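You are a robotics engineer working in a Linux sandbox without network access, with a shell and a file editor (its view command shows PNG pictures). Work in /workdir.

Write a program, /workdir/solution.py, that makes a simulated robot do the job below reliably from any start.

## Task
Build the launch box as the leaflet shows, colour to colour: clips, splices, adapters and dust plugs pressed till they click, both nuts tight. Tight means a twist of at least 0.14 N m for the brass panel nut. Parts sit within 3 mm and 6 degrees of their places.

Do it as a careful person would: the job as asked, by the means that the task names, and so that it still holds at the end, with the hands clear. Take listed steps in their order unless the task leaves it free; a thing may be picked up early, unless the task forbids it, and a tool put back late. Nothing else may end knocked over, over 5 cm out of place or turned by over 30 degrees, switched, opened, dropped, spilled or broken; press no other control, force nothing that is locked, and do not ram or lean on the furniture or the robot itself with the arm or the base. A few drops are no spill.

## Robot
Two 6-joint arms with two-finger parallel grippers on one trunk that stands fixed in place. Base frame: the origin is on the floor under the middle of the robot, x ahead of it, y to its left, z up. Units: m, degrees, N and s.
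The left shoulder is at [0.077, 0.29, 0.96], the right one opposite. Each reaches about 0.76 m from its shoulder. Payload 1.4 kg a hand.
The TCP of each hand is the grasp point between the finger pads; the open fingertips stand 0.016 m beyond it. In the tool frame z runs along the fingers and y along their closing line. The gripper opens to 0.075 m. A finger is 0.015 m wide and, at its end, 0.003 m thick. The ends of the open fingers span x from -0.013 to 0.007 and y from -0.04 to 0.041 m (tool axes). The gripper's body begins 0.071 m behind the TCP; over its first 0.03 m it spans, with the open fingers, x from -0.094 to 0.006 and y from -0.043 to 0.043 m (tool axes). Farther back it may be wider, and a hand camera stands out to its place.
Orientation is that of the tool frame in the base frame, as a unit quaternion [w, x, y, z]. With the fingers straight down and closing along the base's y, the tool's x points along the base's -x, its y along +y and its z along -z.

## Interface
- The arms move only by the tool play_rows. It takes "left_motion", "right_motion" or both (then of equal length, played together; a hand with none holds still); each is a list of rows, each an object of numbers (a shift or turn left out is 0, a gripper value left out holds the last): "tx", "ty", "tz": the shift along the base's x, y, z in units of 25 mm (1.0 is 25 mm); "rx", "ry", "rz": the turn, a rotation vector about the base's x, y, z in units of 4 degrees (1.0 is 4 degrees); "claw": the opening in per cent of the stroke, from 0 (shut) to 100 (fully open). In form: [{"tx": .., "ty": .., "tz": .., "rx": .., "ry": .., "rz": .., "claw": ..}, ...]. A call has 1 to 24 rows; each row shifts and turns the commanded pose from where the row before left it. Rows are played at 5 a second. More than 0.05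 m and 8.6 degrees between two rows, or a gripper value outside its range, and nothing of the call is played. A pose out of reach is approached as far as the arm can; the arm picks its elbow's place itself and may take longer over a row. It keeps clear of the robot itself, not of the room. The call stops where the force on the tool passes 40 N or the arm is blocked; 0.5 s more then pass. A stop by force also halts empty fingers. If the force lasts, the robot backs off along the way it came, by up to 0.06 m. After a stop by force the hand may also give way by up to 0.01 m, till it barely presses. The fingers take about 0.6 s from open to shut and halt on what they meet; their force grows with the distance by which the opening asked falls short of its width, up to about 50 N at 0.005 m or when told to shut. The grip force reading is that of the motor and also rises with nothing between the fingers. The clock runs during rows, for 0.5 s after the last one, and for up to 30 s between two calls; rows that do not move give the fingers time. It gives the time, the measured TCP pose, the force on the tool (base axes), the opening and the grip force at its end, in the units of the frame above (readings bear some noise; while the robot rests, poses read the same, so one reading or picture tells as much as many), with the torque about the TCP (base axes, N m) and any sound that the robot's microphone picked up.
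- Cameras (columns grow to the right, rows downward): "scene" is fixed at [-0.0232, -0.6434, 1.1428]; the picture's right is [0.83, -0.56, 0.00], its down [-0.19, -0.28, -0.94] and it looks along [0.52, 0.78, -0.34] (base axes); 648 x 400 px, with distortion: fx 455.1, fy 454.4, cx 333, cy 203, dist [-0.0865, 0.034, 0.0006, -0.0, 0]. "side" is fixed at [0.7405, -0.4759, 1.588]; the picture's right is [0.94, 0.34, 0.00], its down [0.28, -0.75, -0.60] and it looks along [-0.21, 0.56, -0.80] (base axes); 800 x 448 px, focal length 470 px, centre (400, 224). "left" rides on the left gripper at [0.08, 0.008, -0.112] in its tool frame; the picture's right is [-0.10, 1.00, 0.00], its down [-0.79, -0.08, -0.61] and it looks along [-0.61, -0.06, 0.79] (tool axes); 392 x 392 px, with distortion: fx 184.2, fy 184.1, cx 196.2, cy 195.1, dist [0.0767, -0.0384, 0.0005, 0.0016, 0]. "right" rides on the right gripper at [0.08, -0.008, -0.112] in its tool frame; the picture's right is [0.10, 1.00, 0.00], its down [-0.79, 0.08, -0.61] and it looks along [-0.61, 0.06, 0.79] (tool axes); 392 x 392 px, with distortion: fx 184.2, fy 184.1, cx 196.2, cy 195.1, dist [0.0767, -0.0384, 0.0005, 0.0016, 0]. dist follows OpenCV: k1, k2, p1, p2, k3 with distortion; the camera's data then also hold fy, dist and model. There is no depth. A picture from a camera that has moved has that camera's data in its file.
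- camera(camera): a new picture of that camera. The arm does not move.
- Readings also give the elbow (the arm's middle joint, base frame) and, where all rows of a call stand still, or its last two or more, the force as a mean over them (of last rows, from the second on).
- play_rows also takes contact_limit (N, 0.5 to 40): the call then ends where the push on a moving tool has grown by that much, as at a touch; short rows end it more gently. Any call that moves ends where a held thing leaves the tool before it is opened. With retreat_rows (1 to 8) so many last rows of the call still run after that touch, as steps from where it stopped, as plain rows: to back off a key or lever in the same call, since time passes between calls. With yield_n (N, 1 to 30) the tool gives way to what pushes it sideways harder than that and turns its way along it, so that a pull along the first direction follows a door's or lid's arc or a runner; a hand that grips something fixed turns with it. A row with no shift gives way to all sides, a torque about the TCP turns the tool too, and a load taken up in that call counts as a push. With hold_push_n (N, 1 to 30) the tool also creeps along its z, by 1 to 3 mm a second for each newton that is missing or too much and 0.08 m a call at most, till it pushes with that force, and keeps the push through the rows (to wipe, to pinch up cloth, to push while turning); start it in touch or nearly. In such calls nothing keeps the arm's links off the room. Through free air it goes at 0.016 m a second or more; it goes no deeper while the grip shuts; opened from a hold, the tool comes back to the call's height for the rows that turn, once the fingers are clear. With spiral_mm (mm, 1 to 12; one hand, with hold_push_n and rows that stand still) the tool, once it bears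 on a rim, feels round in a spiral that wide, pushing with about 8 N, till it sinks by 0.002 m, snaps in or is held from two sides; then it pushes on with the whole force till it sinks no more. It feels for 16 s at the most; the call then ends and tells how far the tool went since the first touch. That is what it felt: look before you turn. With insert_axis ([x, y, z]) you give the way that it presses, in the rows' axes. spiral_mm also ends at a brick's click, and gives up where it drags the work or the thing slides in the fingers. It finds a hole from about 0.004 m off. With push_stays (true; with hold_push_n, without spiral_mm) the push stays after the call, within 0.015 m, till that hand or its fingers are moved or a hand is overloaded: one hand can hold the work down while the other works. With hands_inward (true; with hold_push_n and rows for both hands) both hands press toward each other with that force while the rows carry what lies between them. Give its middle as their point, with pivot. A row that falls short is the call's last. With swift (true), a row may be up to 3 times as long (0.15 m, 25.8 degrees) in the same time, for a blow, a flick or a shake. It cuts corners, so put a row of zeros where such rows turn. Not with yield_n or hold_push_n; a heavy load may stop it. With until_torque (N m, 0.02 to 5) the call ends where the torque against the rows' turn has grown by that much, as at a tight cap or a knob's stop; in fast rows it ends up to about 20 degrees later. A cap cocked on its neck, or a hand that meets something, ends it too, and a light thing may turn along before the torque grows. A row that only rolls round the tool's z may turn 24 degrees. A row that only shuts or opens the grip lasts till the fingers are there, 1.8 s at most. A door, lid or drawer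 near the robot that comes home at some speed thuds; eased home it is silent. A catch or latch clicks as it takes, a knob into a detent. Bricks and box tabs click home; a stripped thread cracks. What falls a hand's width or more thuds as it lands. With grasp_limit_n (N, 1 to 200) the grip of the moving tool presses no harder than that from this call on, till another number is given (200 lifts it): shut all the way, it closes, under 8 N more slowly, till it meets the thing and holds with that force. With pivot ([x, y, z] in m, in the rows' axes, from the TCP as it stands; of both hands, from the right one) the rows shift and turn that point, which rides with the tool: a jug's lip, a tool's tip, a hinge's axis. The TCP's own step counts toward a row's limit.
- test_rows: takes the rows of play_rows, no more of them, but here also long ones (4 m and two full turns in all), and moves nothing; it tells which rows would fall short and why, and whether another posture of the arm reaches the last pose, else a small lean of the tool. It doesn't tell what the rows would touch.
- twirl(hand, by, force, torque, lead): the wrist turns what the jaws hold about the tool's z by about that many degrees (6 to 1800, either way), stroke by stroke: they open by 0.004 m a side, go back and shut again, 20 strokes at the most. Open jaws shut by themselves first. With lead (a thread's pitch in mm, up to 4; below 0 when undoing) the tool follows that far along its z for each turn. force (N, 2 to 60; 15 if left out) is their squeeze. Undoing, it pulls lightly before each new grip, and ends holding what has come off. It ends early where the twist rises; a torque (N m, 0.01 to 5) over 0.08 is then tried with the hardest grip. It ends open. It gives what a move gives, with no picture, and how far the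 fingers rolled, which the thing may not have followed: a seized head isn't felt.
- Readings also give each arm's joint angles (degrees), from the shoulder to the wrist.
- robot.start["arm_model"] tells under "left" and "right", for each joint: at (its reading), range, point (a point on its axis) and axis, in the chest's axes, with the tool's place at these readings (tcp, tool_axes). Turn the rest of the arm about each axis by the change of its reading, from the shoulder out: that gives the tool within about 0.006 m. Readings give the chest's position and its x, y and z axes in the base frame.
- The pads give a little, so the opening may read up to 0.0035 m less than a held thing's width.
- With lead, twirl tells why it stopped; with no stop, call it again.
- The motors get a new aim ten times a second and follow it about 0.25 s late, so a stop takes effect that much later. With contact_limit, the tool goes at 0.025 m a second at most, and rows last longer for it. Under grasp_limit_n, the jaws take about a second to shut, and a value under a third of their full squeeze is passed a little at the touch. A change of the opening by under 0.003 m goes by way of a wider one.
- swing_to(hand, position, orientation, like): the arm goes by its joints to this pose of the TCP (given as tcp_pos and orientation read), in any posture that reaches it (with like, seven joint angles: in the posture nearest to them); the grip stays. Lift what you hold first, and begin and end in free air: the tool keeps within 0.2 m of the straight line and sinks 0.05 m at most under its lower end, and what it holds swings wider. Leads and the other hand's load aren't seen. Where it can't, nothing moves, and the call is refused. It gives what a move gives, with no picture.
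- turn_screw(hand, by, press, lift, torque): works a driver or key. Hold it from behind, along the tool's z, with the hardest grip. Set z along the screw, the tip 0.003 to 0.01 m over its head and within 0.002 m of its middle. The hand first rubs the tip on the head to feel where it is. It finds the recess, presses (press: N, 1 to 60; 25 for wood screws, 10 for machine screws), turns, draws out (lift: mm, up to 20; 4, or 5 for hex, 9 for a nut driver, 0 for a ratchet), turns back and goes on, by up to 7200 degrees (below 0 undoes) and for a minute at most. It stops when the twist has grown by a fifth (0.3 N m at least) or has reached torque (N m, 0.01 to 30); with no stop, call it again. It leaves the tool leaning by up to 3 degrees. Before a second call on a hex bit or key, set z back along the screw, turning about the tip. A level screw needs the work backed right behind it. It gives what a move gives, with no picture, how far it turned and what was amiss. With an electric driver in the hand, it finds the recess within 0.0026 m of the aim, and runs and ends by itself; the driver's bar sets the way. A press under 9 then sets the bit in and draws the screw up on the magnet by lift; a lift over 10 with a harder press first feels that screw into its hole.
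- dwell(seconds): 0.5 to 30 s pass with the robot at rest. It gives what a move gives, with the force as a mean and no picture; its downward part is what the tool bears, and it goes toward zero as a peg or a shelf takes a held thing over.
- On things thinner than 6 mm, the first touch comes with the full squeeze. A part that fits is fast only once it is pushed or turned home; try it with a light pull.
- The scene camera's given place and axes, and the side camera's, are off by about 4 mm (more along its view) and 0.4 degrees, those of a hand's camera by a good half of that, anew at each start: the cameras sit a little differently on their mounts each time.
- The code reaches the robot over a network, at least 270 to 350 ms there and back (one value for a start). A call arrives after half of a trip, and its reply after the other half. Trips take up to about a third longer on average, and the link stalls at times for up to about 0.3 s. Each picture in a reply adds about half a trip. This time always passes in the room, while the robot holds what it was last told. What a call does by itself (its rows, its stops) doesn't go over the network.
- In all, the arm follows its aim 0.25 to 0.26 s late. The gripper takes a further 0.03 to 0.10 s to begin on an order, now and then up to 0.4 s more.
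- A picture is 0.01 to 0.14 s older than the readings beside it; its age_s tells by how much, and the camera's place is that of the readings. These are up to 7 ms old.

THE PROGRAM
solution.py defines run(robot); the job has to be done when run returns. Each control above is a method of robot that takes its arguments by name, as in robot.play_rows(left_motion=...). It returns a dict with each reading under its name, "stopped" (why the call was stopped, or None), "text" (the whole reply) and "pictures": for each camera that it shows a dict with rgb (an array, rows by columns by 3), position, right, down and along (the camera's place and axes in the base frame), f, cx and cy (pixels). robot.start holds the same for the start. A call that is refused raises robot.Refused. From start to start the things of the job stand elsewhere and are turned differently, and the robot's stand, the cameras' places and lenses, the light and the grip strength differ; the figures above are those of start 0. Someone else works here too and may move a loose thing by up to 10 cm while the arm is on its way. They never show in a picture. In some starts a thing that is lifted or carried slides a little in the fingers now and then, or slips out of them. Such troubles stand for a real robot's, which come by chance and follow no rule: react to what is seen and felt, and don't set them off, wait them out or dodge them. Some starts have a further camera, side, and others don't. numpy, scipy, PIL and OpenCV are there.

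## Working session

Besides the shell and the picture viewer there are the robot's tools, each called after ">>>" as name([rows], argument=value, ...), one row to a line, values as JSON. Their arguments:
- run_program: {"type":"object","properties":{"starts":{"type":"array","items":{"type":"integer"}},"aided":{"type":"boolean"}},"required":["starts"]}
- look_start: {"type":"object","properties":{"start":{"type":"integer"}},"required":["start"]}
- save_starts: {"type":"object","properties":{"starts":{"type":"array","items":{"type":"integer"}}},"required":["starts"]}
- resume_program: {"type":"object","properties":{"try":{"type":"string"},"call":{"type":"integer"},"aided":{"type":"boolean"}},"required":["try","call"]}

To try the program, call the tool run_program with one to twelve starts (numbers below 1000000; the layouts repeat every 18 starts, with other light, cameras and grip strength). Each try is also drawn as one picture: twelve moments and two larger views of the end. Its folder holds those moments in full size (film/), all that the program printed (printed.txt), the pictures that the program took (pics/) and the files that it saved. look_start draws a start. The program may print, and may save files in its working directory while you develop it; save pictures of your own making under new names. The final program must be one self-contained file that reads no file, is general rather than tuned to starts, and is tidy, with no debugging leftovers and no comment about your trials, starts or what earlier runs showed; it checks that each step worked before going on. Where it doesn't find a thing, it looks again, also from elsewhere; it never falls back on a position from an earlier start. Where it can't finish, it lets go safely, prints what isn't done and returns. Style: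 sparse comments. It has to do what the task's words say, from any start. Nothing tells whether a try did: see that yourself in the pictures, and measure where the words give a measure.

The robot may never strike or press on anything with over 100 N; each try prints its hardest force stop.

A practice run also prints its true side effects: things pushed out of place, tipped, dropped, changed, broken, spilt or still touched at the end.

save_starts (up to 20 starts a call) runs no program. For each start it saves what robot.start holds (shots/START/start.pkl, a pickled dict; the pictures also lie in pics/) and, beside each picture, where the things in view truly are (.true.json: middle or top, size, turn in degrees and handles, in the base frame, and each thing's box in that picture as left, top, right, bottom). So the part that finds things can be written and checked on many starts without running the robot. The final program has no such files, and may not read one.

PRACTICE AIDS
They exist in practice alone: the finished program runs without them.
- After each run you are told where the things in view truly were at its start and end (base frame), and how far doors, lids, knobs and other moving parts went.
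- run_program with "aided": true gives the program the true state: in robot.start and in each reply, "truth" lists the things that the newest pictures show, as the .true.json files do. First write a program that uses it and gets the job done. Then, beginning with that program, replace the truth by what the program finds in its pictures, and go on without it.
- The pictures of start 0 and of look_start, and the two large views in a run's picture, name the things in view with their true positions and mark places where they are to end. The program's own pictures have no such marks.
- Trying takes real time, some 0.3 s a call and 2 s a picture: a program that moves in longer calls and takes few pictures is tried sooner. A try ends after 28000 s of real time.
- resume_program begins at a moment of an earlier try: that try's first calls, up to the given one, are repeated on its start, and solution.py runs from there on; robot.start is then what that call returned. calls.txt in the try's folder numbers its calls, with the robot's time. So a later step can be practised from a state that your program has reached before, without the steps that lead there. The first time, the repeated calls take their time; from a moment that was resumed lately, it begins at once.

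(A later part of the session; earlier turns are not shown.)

```bash
cd /workdir; sed -n 318,345p src/g_job.py; cat tmp/w.py; cat tmp/dev.py; cat tmp/ed.py; cat tmp/replay.py
```

```text
        bench = self.bench
        holds = [(arm, g) for arm in (self.left, self.right) for g in grasps(bench, arm, thing, 40)]
        move = transfer(bench, self.left, holds, thing, self.rng, aside)
        if patient and self.make_way(thing, move.grasp):
            return
        if thing.kind not in SHAPE:
            relative = inv(thing.T) @ move.grasp.tool
            self.clear(Thing('place', T=move.goal, form=thing.form), thing)
            move = move._replace(grasp=move.grasp._replace(tool=thing.T @ relative))
        self.take(move.arm, thing, move.grasp)
        self.set_down(move.arm, move.goal)
        if thing.kind not in SHAPE and apply(self.locate(thing), outline(thing))[:, 2].max() > TABLE + 8 * MM:
            with bench.keeping_off(Thing('place', T=thing.T, form=thing.form)) as place:
                self.shift(thing)
            bench.notice(self.look_at(self.left, place.centre, OVERVIEW) or self.left.look())

    def clear(self, place, owner):
        bench = self.bench
        with bench.keeping_off(place):
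            for _ in range(12):
                blocking = [t for t in bench.loose + [bench.panel] if t is not owner and not t.on
                            and place.spacing(apply(t.T, outline(t))).min() < 0.012]
                if not blocking:
                    return
                if blocking[0] is bench.panel:
                    self.locate(bench.panel)
                if blocking[0] is bench.panel or self.inspect(blocking[0]):
                    self.shift(blocking[0], aside=True)
# ---- development run
import functools, builtins
TRACE = sys.stdout if 'fake' in os.getcwd() else open('trace.txt', 'w')
def print(*a): builtins.print(*a, file=TRACE, flush=True)
def brief(t):
    if t is None or t.local is None: return '-'
    return '%s/%s(%.0f,%.0f,%.1f y%.0f t%.0f)' % (t.kind, t.hue, *(t.centre[:2] * 1e3), t.lift * 1e3, deg(yaw_of(t.T)), deg(tilt_of(t.T)))
DEPTH = [0]
def traced(name):
    f = getattr(Job, name)
    @functools.wraps(f)
    def g(job, *a, **k):
        r = job.left.robot; t0 = time.process_time()
        args = ' '.join(x.name if isinstance(x, Step) else brief(x) if isinstance(x, Thing) else x.side if isinstance(x, Arm) else 'G(c%.1f p%.0f o%.0f)' % (x.cost, deg(np.arccos(-x.tool[2, 2])), x.opening * 1e3) if isinstance(x, Grasp) else '' for x in a)
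        print('%5.0f #%d %s%s %s' % (r.t, r.n, ' ' * DEPTH[0], name, args)); DEPTH[0] += 1
        if name in ('do', 'search', 'set_down', 'shift', 'inspect') and (len(NT) >= MAXT[0] or r.t > MAXT[1]): raise Enough()
        if name == 'do':
            r.tag = a[0].name; save(job, 'st_%d' % r.n)
        try: out = f(job, *a, **k)
        finally: DEPTH[0] -= 1
        if name == 'inspect': print('         ', ' ' * DEPTH[0], '->', out, brief(a[0]))
        if name == 'take': print('         ', ' ' * DEPTH[0], '-> width %.1f' % (a[0].width * 1e3), 'grip', untwist(inv(a[2].grip) @ a[1].local) / np.repeat([MM, rad(1)], 3))
        if name == 'survey': print('  case', brief(job.bench.case), 'panel', brief(job.bench.panel), '\n  ', ' '.join(brief(p) for p in job.bench.parts + job.bench.fixtures))
        return out
    setattr(Job, name, g)
for n in 'survey bring_case locate inspect take set_down shift clear fit tighten do slide_case'.split(): traced(n)
def register():
    if 'S' not in sys.modules or sys.modules['S'].Job is not Job:
        import types
        m = sys.modules['S'] = types.ModuleType('S'); m.__dict__.update(globals())
        for v in list(globals().values()):
            if isinstance(v, type) and v.__module__ == __name__: v.__module__ = 'S'
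def save(job, name):
    register(); r = job.left.robot
    for a in (job.left, job.right): a.robot = None
    try: pickle.dump(job, open(name + '.pkl', 'wb'))
    except Exception as e: print('save failed', e)
    for a in (job.left, job.right): a.robot = r
def touched(job, step, aim, mouth, touches, sunk):
    arm = job.left; D = inv(mouth) @ touches[-1] @ arm.load.local
    R = touches[-1][:3, :3].T; off = R @ (touches[-1] @ arm.load.local - mouth)[:3, 3] / MM; rd = touches[-1][:3, :3].T @ getattr(job.bench, step.frame).T[:3, :3].T @ unit((arm.tool[:3, 3] - arm.base) * [1, 1, 0])
    print('         touch %d aim' % len(touches), (R @ (aim - mouth)[:3, 3] / MM)[:2], 'at', off[:2], 'out', rd[:2], 'rot', deg(rotvec(D[:3, :3])), 'sunk %.1f' % (sunk / MM), 'F', arm.force, 'J6 %.0f' % deg(arm.q[5]))
Job.touched = touched
def stroked(job, nut, angle, reply): print('         stroke %.0f total %.0f Tz %.2f' % (deg(angle), deg(angle + nut.turned), reply['left_torque'][2]), 'F', np.array(reply['left_force']), (reply['stopped'] or '')[11:40])
Job.stroked = stroked
_follow = Job.follow
def follow(job, view, part):
    b = part.taken; now = job.in_hand(view, part); ok = _follow(job, view, part); m = pose(p=part.form.middle)
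    if not ok or part.taken is not b: print('         slid', ok, None if now is None or b is None else gap(b @ m, now @ m) / np.repeat([MM, rad(1)], 3), 'pic', view.index)
    return ok
Job.follow = follow
def run(robot):
    r = Spy(robot)
    if RESUME:
        register(); job = pickle.load(open('/workdir/runs/%s/%s.pkl' % RESUME, 'rb')); r.n = int(RESUME[1][3:]); r.t = robot.start.get('time', 0); MAXT[1] += r.t
        for a in (job.left, job.right): a.robot = r
    else: job = Job(r)
    JOB.append(job)
    try: (PLAN or Job.build)(job)
    except Enough: print('ENOUGH')
    except Exception: print(traceback.format_exc())
    finally:
        print('END t %.0f calls %d cpu %.0f pics %d' % (r.t, r.n, time.process_time(), len(LOG)))
        builtins.print('troubles', len(NT), 'last', r.tag)
        pickle.dump(LOG, open('log.pkl', 'wb'))
JOB = []
PLAN = RESUME = None
def overlay(job, view, k=2):
    img = cv2.resize(np.uint8(view.rgb), None, fx=k, fy=k, interpolation=cv2.INTER_CUBIC); b = job.bench
    def dots(uv, c):
        for u, v in (uv + .5) * k - .5: cv2.circle(img, (int(u * 16), int(v * 16)), 10, c, -1, cv2.LINE_AA, 4)
    for f in b.frames:
        try: dots(view.pixel(apply(f.T, visible_edges(view, b.model(f), inv(view.T) @ f.T)[0])), (0, 255, 0))
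        except Exception: pass
    for p in b.parts:
        if (p.centre - view.T[:3, 3]) @ view.T[:3, 2] > .03: dots(view.pixel(p.hull), (255, 255, 255) if p.on else (255, 0, 255))
    return img
_ti = Trouble.__init__
def ti(self, *a):
    _ti(self, *a)
    if JOB and VIEW and sys._getframe(1).f_code.co_name not in ('transfer',):
        if 'fingers' in a[0] or 'slipped' in a[0] or 'go in' in a[0]: JOB[0].active.look()
        NT.append(1); n = JOB[0].left.robot.n; cv2.imwrite('trouble_%d.png' % n, overlay(JOB[0], VIEW[0])[..., ::-1]); save(JOB[0], 'tr_%d' % n)
Trouble.__init__ = ti
VIEW = []; NT = []; MAXT = [10, 3400]
class Enough(Exception): pass
_look2 = Arm.look
def look2(a):
    v = _look2(a); VIEW[:] = [v]; LOG[-1]['tag'] = '%s %s' % (a.robot.tag, sys._getframe(1).f_code.co_name)
    if JOB: LOG[-1]['things'] = [(t.kind, t.hue, t.T.copy(), 'held' if t.held else t.on and t.on.kind) for t in JOB[0].bench.frames + JOB[0].bench.parts]
    return v
Arm.look = look2
_spot = Bench.spot
def spot(b, view, frame, *a, **k):
    out = _spot(b, view, frame, *a, **k)
    if hasattr(view, 'index'): LOG[view.index].setdefault('spot', []).append((frame.kind, out[0], out[1]))
    if out[1] < .68 and sys._getframe(1).f_code.co_name != 'calibrate' and sys._getframe(2).f_code.co_name != 'search': print('            weak %s %.2f pic %d' % (frame.kind, out[1], view.index))
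    return out
Bench.spot = spot
# ---- development wrapper
import pickle, time, os, sys, traceback
np.set_printoptions(precision=2, suppress=True, linewidth=200)
deg = np.degrees
LOG = []
def note(r):
    return [l for l in r['text'].split('\n') if l and not l.startswith(('time:', 'left_', 'right_', 'chest', 'left joints', 'right joints', 'stopped', 'stops so far'))]
class Spy:
    def __init__(s, robot): s.r = robot; s.start = robot.start; s.n = 0; s.truth = robot.start.get('truth'); s.tag = ''; s.Refused = robot.Refused; s.t = 0
    def __getattr__(s, name):
        if name.startswith('_'): raise AttributeError(name)
        def call(**kw):
            r = getattr(s.r, name)(**kw); s.n += 1
            if name == 'camera': s.pic = r['pictures'][kw['camera']]; s.truth = r.get('truth')
            else:
                s.t = r['time']
                F = max(norm(r['left_force']), norm(r['right_force']))
                if F > 32: print('  !', s.n, name, 'F', np.array(r['left_force']), np.array(r['right_force']))
                if note(r) or r['stopped'] and 'torque grew' not in r['stopped']: print('  !', s.n, name, r['stopped'], str(note(r))[:150])
            return r
        return call
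_look = Arm.look
def look(a):
    v = _look(a); r = a.robot
    if hasattr(r, 'pic'):
        v.index = len(LOG); LOG.append(dict(kind='cam', tag='%s %s' % (r.tag, sys._getframe(1).f_code.co_name), h=a.side, pic=r.pic, truth=r.truth, T=v.T, tool=v.tool, q=v.q, lash=v.lash, width=v.width, n=r.n, t=r.t))
    return v
Arm.look = look
def sub(f,a,b):
    f='/workdir/'+f; s=open(f).read(); assert s.count(a)==1,(f,s.count(a),a); open(f,'w').write(s.replace(a,b))
def cut(f,a,b,new):
    "replace from the start of a up to (not including) b"
    f='/workdir/'+f; s=open(f).read(); assert s.count(a)==1,(f,s.count(a),a); i=s.index(a); j=s.index(b,i+len(a)) if b else len(s); open(f,'w').write(s[:i]+new+s[j:])
A,B,C,D,E,G='src/a_geom.py src/b_vision.py src/c_arm.py src/d_world.py src/e_plan.py src/g_job.py'.split()
import sys, pickle, importlib.util, numpy as np, cv2
sys.path.insert(0,'/workdir/tmp')
from truth import truth
import glob
src='\n\n\n'.join(open(f).read() for f in sorted(glob.glob('/workdir/src/[a-h]_*.py')))
open('/tmp/S_replay.py','w').write(src)
spec = importlib.util.spec_from_file_location('S', '/tmp/S_replay.py'); S = importlib.util.module_from_spec(spec); sys.modules['S'] = S; spec.loader.exec_module(S)
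from S import *
np.set_printoptions(precision=2, suppress=True, linewidth=200)
class R: pass
def load(run):
    L=pickle.load(open(f'/workdir/runs/{run}/log.pkl','rb')); st=pickle.load(open(f'/workdir/runs/{run}/state.pkl','rb'))
    r=R(); r.start=st['start']; job=Job(r); return job,L,st
def mkview(job,l):
    v=View(l['pic']); v.arm=getattr(job,l['h']); v.q,v.lash,v.width=l['q'],l['lash'],l['width']; v.arm.locate(v); return v
def all_truth(L,s=None):
    out=[]
    for l in L:
        for t in l.get('truth') or []:
            if not any(o['name']==t['name'] and norm(np.array(o['centre'])-t['centre'])<.01 for o in out): out.append(t)
    return out
def thue(t):
    w=t['name'].split(); return CLASS.get(w[0]) or {'hub':RED,'mechanical':PURPLE}.get(w[0])
class Stub(Arm):
    def __init__(s, tool): s._t = tool; s.load = None
    tool = property(lambda s: s._t)
def logs(run): return pickle.load(open(f'/workdir/runs/{run}/log.pkl','rb'))
def scene(l):
    v = View(l['pic']); v.T, v.tool, v.width = l['T'], l['tool'], l['width']
    v.fingers = v.covered([apply(v.tool, X) for X in hand_pieces(v.width + 1.5 * MM)]); v.hand = v.hidden = grown(v.fingers, 3)
    b = Bench(); arm = Stub(v.tool); v.arm = arm
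    for kind, hue, T, on in l['things']:
        t = getattr(b, kind) if kind in ('case', 'panel') else Thing(kind, hue); t.known = True
        if kind not in ('case', 'panel'): b.parts.append(t)
        t.on = arm if on == 'held' else getattr(b, on) if on else None
        t.local = T if t.on is None else inv(v.tool if on == 'held' else t.on.T) @ T
        if on == 'held': arm.load = t
    return b, v, arm
U6 = np.repeat([MM, rad(1)], 3)
def resurvey(run, verbose=False):
    s = int(run.split('start')[1]); r = R(); r.start = pickle.load(open(f'/workdir/shots/{s}/start.pkl', 'rb')); job = Job(r); b = job.bench; views = []
    L = logs(run); n = next((i for i, l in enumerate(L) if 'things' in l and len(l['things']) > 5), len(L))
    for i, l in enumerate(L[:min(n, 36)]):
        v = mkview(job, l); ok = b.calibrate(v); views.append(v)
        if verbose: print(i, l['h'], l['tag'], ok, [(k, round(sc, 2)) for k, M, sc in l.get('spot', [])])
    for v in views: v.arm.locate(v)
    for f in b.frames: f.put(job.rig.place(f.kind))
    b.chart(views)
    for i, v in enumerate(views):
        old = list(b.parts); b.notice(v)
        for p in b.parts:
            if p not in old: p.born = i
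    return job, views, L
def overlay(b, view, k=2):
    img = cv2.resize(np.uint8(view.rgb), None, fx=k, fy=k, interpolation=cv2.INTER_CUBIC)
    def dots(uv, c):
        for u, v in (uv + .5) * k - .5: cv2.circle(img, (int(u * 16), int(v * 16)), 10, c, -1, cv2.LINE_AA, 4)
    for f in b.frames:
        try: dots(view.pixel(apply(f.T, visible_edges(view, b.model(f), inv(view.T) @ f.T)[0])), (0, 255, 0))
        except Exception: pass
    for p in b.parts:
        if (p.centre - view.T[:3, 3]) @ view.T[:3, 2] > .03: dots(view.pixel(p.hull), (255, 255, 255) if p.on else (255, 0, 255))
    return img[..., ::-1].copy()
def state(run, name):
    for n in ('Spy',): setattr(S, n, object)
    return pickle.load(open(f'/workdir/runs/{run}/{name}.pkl', 'rb'))
def survey(s):
    L = pickle.load(open(f'/tmp/survey{s}.pkl', 'rb')); sc = [scene(l) for l in L]
    return sc[0][0], [x[1] for x in sc], L
```

```bash
cd /workdir; cat src/c_arm.py
```

```text
# ---------------------------------------------------------------- arms

STROKE = 0.075
TIP = 0.0155
CHEST = np.array([0.06, 0.0, 0.96])
BACKLASH = rad([0.17, 0.04, 0, 0, 0.05, 0.03])
FRICTION = rad([0.26, 0.85, 0.55, 0.42, 0.35, 0.45])
READY = rad([0, 22, 85, 70, 0, 0])
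STIFFNESS = np.array([150, 150, 150, 13, 13, 11])
SCATTER = rad([0.025, 0.09, 0.11, 0.07, 0.07, 0.03])


# Along a finger in the tool's frame: z, the x of its flared edge, its thickness (mm).
FINGER = np.array([(15.5, -5, 2), (0, -19, 4.5), (-20, -37, 11), (-40, -57, 21), (-50, -72, 27), (-58, -96, 33)])


def finger_points():
    out = []
    for z in np.r_[15.5:-1:-3.1, -4:-60:-6]:
        back, thick = (np.interp(-z, -FINGER[:, 0], FINGER[:, i]) for i in (1, 2))
        out += [(x, y, z) for x in np.linspace(back, 6, 4 + int(-back / 9)) for y in (0, thick)]
    one = np.array(out) * MM
    return np.r_[one, one * [1, -1, 1]]


def hand_pieces(width):
    """The corners of the convex pieces that the hand's own camera sees of it."""
    rings = [np.array([(x, width / MM / 2 + y, z) for x in (back, 6) for y in (0, thick)]) for z, back, thick in FINGER]
    body = np.array(list(itertools.product((-96, 8), (-52, 52), (-56, -100))))
    return [np.r_[a, b] * [1, e, 1] * MM for a, b in zip(rings, rings[1:]) for e in (-1, 1)] + [body * MM]


def body_points():
    body = itertools.product(np.linspace(-96, 8, 7), np.linspace(-46, 46, 7), (-66, -100))
    camera = [(x + 12 * np.cos(a), y, z + 12 * np.sin(a)) for x, z in ((80, -112), (89, -123), (60, -125), (35, -130))
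              for y in (-24, -8, 8, 24) for a in np.arange(-1, 4) * np.pi / 6]
    wrist = itertools.product((-80, -8), (-36, 0, 36), (-130, -170))
    return np.array([*body, *camera, *wrist]) * MM


BODY = body_points()
FINGER_PAIR = finger_points()


def hand_points(width):
    side = np.repeat([1, -1], len(FINGER_PAIR) // 2)[:, None] * [0, width / 2, 0]
    return np.r_[FINGER_PAIR + side, BODY]


class Trouble(Exception):
    """A step went wrong in a way that looking again may mend."""


class Rig:
    """Kalman filter over the trunk's lean, each arm's errors and the places of case and panel."""
    SLOT = {'left': np.r_[0:27, 54:57], 'right': np.r_[27:57], 'case': np.r_[57:60], 'panel': np.r_[60:63]}

    def __init__(self):
        # Per joint: offset, flex under gravity, play under gravity; then the camera's mount and the arm's base.
        mean = np.r_[rad([0] * 6 + [0, .05, .04, .2, .15, 0] + [0, 0, 0, .07, .08, 0] + [0] * 6), 0, 0, -4 * MM]
        spread = np.r_[rad([.5, .7, .8, 2.3, 1.3, 2.3, 0, .025, .07, .1, .2, 0, 0, 0, 0, .07, .04, .05]),
                       [2.2 * MM] * 3, rad([.25] * 3), 7 * MM, 4 * MM, 3 * MM]
        self.x = np.r_[mean, mean, 0, -0.015, 0, np.zeros(6)]
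        self.P = np.diag(np.r_[spread, spread, 0.004, 0.006, 0.006, np.ones(6)] ** 2)

    def place(self, name):
        return flat(*self.x[self.SLOT[name]])

    def reset(self, name, T, shift=0.03, turn=0.2):
        i = self.SLOT[name]
        self.x[i] = T[0, 3], T[1, 3], yaw_of(T)
        self.P[i], self.P[:, i] = 0, 0
        self.P[i, i] = np.array([shift, shift, turn]) ** 2

    def update(self, view, name, M, information):
        """Takes in a sighting M of case or panel; False if it does not fit what is known."""
        arm = view.arm
        i = np.r_[self.SLOT[arm.side], self.SLOT[name]]

        def misfit(v):
            camera = arm.tool_at(view.q, view.lash, v) @ twist(v[33:]) @ arm.mount(v)
            return untwist(inv(flat(*v[30:33])) @ camera @ M)

        x = self.x
        for _ in range(2):
            r, J = jacobian(misfit, np.r_[x[i], np.zeros(6)], 1e-5)
            noise = J[:, 33:] * np.repeat([0.4 * MM, rad(0.11)], 3)
            H = np.zeros((6, len(x)))
            H[:, i] = J[:, :33]
            S = H @ self.P @ H.T + noise @ noise.T + 4 * np.linalg.inv(information)
            gain = self.P @ H.T @ np.linalg.inv(S)
            surprise = r + H @ (self.x - x)
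            x = self.x - gain @ surprise
        if surprise @ np.linalg.solve(S, surprise) > 40:
            return False
        self.x, self.P = x, self.P - gain @ S @ gain.T
        return True


def between(A, B, s):
    return pose(rot(s * rotvec(B[:3, :3] @ A[:3, :3].T)) @ A[:3, :3], A[:3, 3] + s * (B[:3, 3] - A[:3, 3]))


def gap(A, B):
    """Shift and turn from A to B in the base's axes."""
    return np.r_[B[:3, 3] - A[:3, 3], rotvec(B[:3, :3] @ A[:3, :3].T)]


def apart(A, B, shift, degrees):
    return norm(gap(A, B) / np.repeat([shift, rad(degrees)], 3))


class Arm:
    """q holds the joints as read, aim the joints as commanded, tool the true pose of the TCP."""
    WEIGHT = np.array([1 / MM, 1 / MM, 0.6 / MM, 1 / rad(1.6), 1 / rad(1.6), 1 / rad(1.0)])

    def __init__(self, robot, side, rig):
        self.robot, self.side, self.rig = robot, side, rig
        self.base = shoulder(side)
        self.lash = np.zeros(6)
        self.stiction = FRICTION[:, None] * [-1, 1] - rad([0, 0.2, 0, 0.05, 0, 0])[:, None]
        self.load, self.weight, self.held_width = None, 0.0, 0.0
        self.clicked, self.clear, self.relaxed = False, True, False
        self.q = None
        self.read(robot.start)
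        self.aim = self.q
        self.camera = self.reported = inv(forward(side, self.q)) @ View(robot.start['pictures'][side]).T

    def read(self, reply):
        j, e = reply[self.side + '_joint angles'], SIGN[self.side]
        w, *xyz = reply[self.side + '_orientation']
        q = self.fused(rad([e * j[0], j[1], j[3], j[4], e * (j[5] - 90), e * j[6]]),
                       pose(Rotation.from_quat([*xyz, w]).as_matrix(), reply[self.side + '_tcp_pos']))
        if self.q is not None:
            self.lash = np.clip(self.lash - (q - self.q), -BACKLASH, BACKLASH)
        self.q, self.reply = q, reply
        self.width = reply[self.side + '_grip_width']
        self.force = np.array(reply[self.side + '_force'])
        self.listen(reply)

    def listen(self, reply):
        """A part snaps as it clicks home and pops as it comes out again."""
        for sound in re.findall(r'\b(snap|pop)\b', reply.get('text', '')):
            self.clicked = sound == 'snap'

    def call(self, control, **arguments):
        self.clear = self.relaxed = False
        try:
            self.read(getattr(self.robot, control)(**arguments))
        except self.robot.Refused as refusal:
            raise Trouble(f'{control} was refused: {refusal}')

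    @property
    def lag(self):
        """How far each joint's command must lead, backward and forward, to move it."""
        if not self.weight:
            return self.stiction
        return self.stiction + (self.levers(self.load.local)[2] * self.weight / STIFFNESS)[:, None]

    def fused(self, q, T):
        """Joint angles that agree best with their rounded readings and with the tool's pose."""
        weight = 1 / np.repeat([0.07 * MM, rad(0.04)], 3)
        J = tool_jacobian(self.side, q) * weight[:, None]
        return q + np.linalg.solve(J.T @ J + np.eye(6) / rad(0.04) ** 2, J.T @ (gap(forward(self.side, q), T) * weight))

    def error(self, q, lash, x=None):
        x = self.rig.x[Rig.SLOT[self.side]] if x is None else x
        g = gravity(self.side, q)
        return x[:6] + x[6:12] * g + x[12:18] * np.tanh(g / 0.05) + lash

    def tool_at(self, q, lash, x=None):
        return self.trunk(x) @ forward(self.side, q + self.error(q, lash, x))

    def trunk(self, x=None):
        x = self.rig.x[Rig.SLOT[self.side]] if x is None else x
        return shifted(turned(np.eye(4), x[27:30], CHEST), x[24:27])

    def mount(self, x=None):
        x = self.rig.x[Rig.SLOT[self.side]] if x is None else x
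        return self.camera @ twist(x[18:24])

    @property
    def tool(self):
        return self.tool_at(self.q, self.lash)

    def strain(self, T):
        """A cost for being near the joints' limits or full stretch at T."""
        q = inverse(self.side, inv(self.trunk()) @ T)
        if q is not None:
            q = q - self.rig.x[Rig.SLOT[self.side]][:6]
        if slack(q) < 2.5:
            return np.inf
        beyond = np.maximum(Q_LOW - q, q - Q_HIGH)
        return 4 * np.exp(beyond / rad([8, 8, 16, 6, 20, 8])).sum() + 8 * np.exp(beyond[2] / rad(6))

    def within_reach(self, T):
        """T, drawn in by a few millimetres if the arm does not stretch that far."""
        inward = unit((self.base - T[:3, 3]) * [1, 1, 0])
        for short in np.arange(7) * MM:
            if self.strain(shifted(T, short * inward)) < np.inf:
                return shifted(T, short * inward)
        raise Trouble('a pose is out of reach')

    def above(self, T, height):
        """The pose from which a dip by that height ends at T."""
        q = self.solve(T)
        if q is None:
            raise Trouble('a pose is out of reach')
        return self.tool_at(q + np.eye(6)[1] * height / tool_jacobian(self.side, q)[2, 1], 0)

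    def solve(self, T):
        """Joint readings that put the true TCP at T, or None."""
        q = inverse(self.side, inv(self.trunk()) @ T)
        return None if q is None else q - self.error(q - self.error(q, 0), 0)

    def play(self, stops, opening=None, pace=0.04, **options):
        """Commands a run through joint vectors, in rows no longer than pace; returns the last reply."""
        aims, turn = [self.aim], rad(18 if options.get('swift') else 8)
        for q in stops:
            q0 = aims[-1]
            poses = [forward(self.side, q0 + (q - q0) * s) for s in np.linspace(0, 1, 9)]
            steps = np.array([gap(a, b) for a, b in zip(poses, poses[1:])])
            n = int(8 * max(norm(steps[:, :3], axis=1).max() / pace, norm(steps[:, 3:], axis=1).max() / turn)) + 1
            aims += [q0 + (q - q0) * (k + 1) / n for k in range(n)]
        for first in range(0, len(aims) - 1, 24):
            part = aims[first:first + 25]
            poses = [forward(self.side, q) for q in part]
            rows = [dict(zip(('tx', 'ty', 'tz', 'rx', 'ry', 'rz'), (gap(a, b) / np.repeat([0.025, rad(4)], 3)).tolist()))
                    for a, b in zip(poses, poses[1:])]
            if opening is not None:
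                rows[0]['claw'] = float(np.clip(100 * opening / STROKE, 0, 100))
            self.call('play_rows', **{self.side + '_motion': rows}, **options)
            self.aim, reply = part[-1], self.reply
            stop = reply['stopped'] or 'out of reach' in reply['text'] and 'out of reach'
            if stop:
                self.relax()
                if 'until_torque' in options:
                    break
                raise Trouble(f'the {self.side} arm stopped: {stop}')
        return reply

    def grip(self, opening, **options):
        self.play([self.aim], opening, **options)

    def push(self, force):
        self.call('play_rows', **{self.side + '_motion': [{}] * 10}, hold_push_n=force)

    def sweep(self, stops, opening=None, pace=0.04):
        self.play(stops, opening, pace, **({} if self.load else {'swift': True}))
        for _ in range(3):
            if abs(self.aim - self.q).max() > rad(2.5):
                self.call('dwell', seconds=0.5)
        self.take_up_lash()

    def take_up_lash(self):
        """After a long move each joint trails its aim in the way that it went last."""
        self.lash = -BACKLASH * np.tanh((self.aim - self.q) / rad(0.1))

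    def swing(self, aim):
        """Sets the joints' aims exactly, which rows do not."""
        aim, e = np.clip(aim, Q_LOW + rad(0.3), Q_HIGH - rad(0.3)), SIGN[self.side]
        T, a = forward(self.side, aim), np.degrees(aim).tolist()
        *xyz, w = Rotation.from_matrix(T[:3, :3]).as_quat().tolist()
        self.call('swing_to', hand=self.side, position=T[:3, 3].tolist(), orientation=[w, *xyz],
                  like=[e * a[0], a[1], 0.0, a[2], a[3], 90 + e * a[4], e * a[5]])
        self.aim = self.q if self.reply['stopped'] else aim

    def relax(self):
        """Commands the arm to where it is, so that no joint is about to slip."""
        if not self.relaxed:
            self.swing(self.q + self.lag.mean(1))
        self.relaxed = True

    def levers(self, grip=np.eye(4)):
        points, axes, T = chain(self.side, self.q + self.error(self.q, 0))
        return np.vstack([np.cross(axes, (T @ grip)[:3, 3] - points).T, axes.T])

    def correction(self, goal, grip=np.eye(4), weight=WEIGHT, joints=range(6), later=()):
        """The joint turns that gain more than their stick and slip would cost, and the present miss.

        Joints in later are left for a later move but count as free."""
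        J, e = self.levers(grip) * weight[:, None], gap(self.tool @ grip, goal) * weight
        scatter = (norm(J, axis=0) * SCATTER) ** 2
        options = []
        for n in range(len(joints) + 1):
            for free in map(list, itertools.combinations(joints, n)):
                dq = np.zeros(6)
                dq[free + list(later)] = np.linalg.lstsq(J[:, free + list(later)], e, rcond=1e-4)[0]
                rest = e - J @ dq
                beyond = np.maximum(Q_LOW - self.q - dq, self.q + dq - Q_HIGH) + rad(1.5)
                dq[list(later)] = 0
                options.append((rest @ rest + scatter[free].sum() + 1e4 * (beyond[free] > 0).sum(), dq, rest))
        return min(options, key=lambda o: o[0])[1], options[0][2] / weight

    def lead(self, way):
        return way * np.maximum(way * np.where(way > 0, self.lag[:, 1], self.lag[:, 0]), way * (self.aim - self.q))

    def learn(self, way, before):
        trail = self.aim - self.q - (self.lag - self.stiction)[:, 0]
        for j in np.flatnonzero(way * (self.q - before) > rad(0.05)):
            seen = way[j] * np.clip(way[j] * trail[j], 0.2 * FRICTION[j], 1.8 * FRICTION[j])
            self.stiction[j, int(way[j] > 0)] += 0.3 * (seen - self.stiction[j, int(way[j] > 0)])

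    def nudge(self, dq, free_air=True):
        """Turns joints by dq, allowing for friction and backlash; the others keep their aim."""
        way, before = np.sign(dq), self.q
        self.swing(np.where(way, self.q + dq + self.lash + way * BACKLASH + self.lead(way), self.aim))
        if self.reply['stopped']:
            raise Trouble(f"the {self.side} arm stopped: {self.reply['stopped']}")
        if free_air:
            self.learn(way, before)

    def dip(self, depth, grip=np.eye(4), free_air=False):
        """Lowers or lifts by the shoulder alone, along an arc that is known beforehand."""
        self.nudge(np.eye(6)[1] * -depth / self.levers(grip)[2, 1], free_air)

    def touch_down(self, depths):
        """Dips by one depth after the other till the hand or its load bears on something; tells whether it does."""
        for depth in depths:
            goal = self.tool[2, 3] - depth
            self.dip(depth)
            if self.tool[2, 3] - goal > 2 * MM:
                return True
        return False

    def glide(self, goal, pace=0.012, free_air=True):
        """A straight move, as far as the arm reaches, in which each joint's command leads by its friction."""
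        start, before = self.tool, self.q
        d = gap(start, goal)
        n = int(max(norm(d[:3]) / pace, norm(d[3:]) / rad(300 * pace))) + 1
        q, aims, lag = before, [], self.lag
        way = np.sign(self.correction(goal)[0]) if norm(d[:3]) < 0.03 else np.ones(6)
        free = way != 0
        for k in range(n):
            T, last = between(start, goal, (k + 1) / n), q
            for _ in range(4):
                J = tool_jacobian(self.side, q) * self.WEIGHT[:, None] * free
                e = gap(self.tool_at(q, np.where(free, -BACKLASH * way, self.lash)), T) * self.WEIGHT
                step = np.linalg.lstsq(J, e, rcond=1e-4)[0]
                q = np.clip(q + step / max(1, abs(step).max() / 0.1), Q_LOW + rad(1), Q_HIGH - rad(1))
                way = np.where(q > last, 1, -1) * free
            if norm(gap(self.tool_at(q, 0), T) * self.WEIGHT) > 6:
                break
            lead = np.where(way > 0, lag[:, 1], lag[:, 0])
            if k == 0:
                aims.append(np.where(free, before + 0.8 * lead, self.aim))
            aims.append(np.where(free, np.clip(q + lead, Q_LOW, Q_HIGH), self.aim))
        self.play(aims or [self.aim])
        if free_air:
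            self.learn(way, before)

    def roll(self, start, angle, about, **options):
        """Turns the tool from the pose start about an upright axis."""
        steps = np.linspace(0, angle, int(abs(angle) / rad(14 if options.get('swift') else 6)) + 2)
        path = [self.solve(turned(start, UP * a, about)) for a in steps]
        if any(q is None for q in path):
            raise Trouble('no room to turn the wrist')
        path = np.array(path) + (self.q - path[0]) * np.linspace(1, 0, len(path))[:, None] ** 4
        way = np.tanh(np.gradient(path, axis=0) / rad(0.05))
        reply = self.play(path + self.lag.mean(1) + way * (0.4 * np.ptp(self.lag, axis=1) + BACKLASH), **options)
        self.take_up_lash()
        return reply

    def settle(self, goal, grip=np.eye(4), weight=WEIGHT, tolerance=1.0, tries=5, **joints):
        """Nudges until the weighted miss is within tolerance; returns that miss."""
        for left in range(tries, -1, -1):
            dq, miss = self.correction(goal, grip, weight, **joints)
            if not left or norm(miss * weight) < tolerance or not dq.any():
                return miss
            self.nudge(dq)

    def look(self):
        """A picture taken with the arm at rest."""
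        for _ in range(4):
            reply = self.robot.camera(camera=self.side)
            self.listen(reply)
            view = View(reply['pictures'][self.side])
            steady = apart(forward(self.side, self.q) @ self.reported, view.T, 1.4 * MM, 0.45) < 1
            if not steady:
                self.call('dwell', seconds=0.5)
            self.reported = inv(forward(self.side, self.q)) @ view.T
            if steady:
                break
        view.arm, view.q, view.lash, view.width = self, self.q, self.lash, self.width
        self.locate(view)
        return view

    def locate(self, view):
        view.tool = self.tool_at(view.q, view.lash)
        view.T = view.tool @ self.mount()
        view.fingers = view.covered([apply(view.tool, X) for X in hand_pieces(view.width + 1.5 * MM)])
        view.hand = view.hidden = grown(view.fingers, 3)
```

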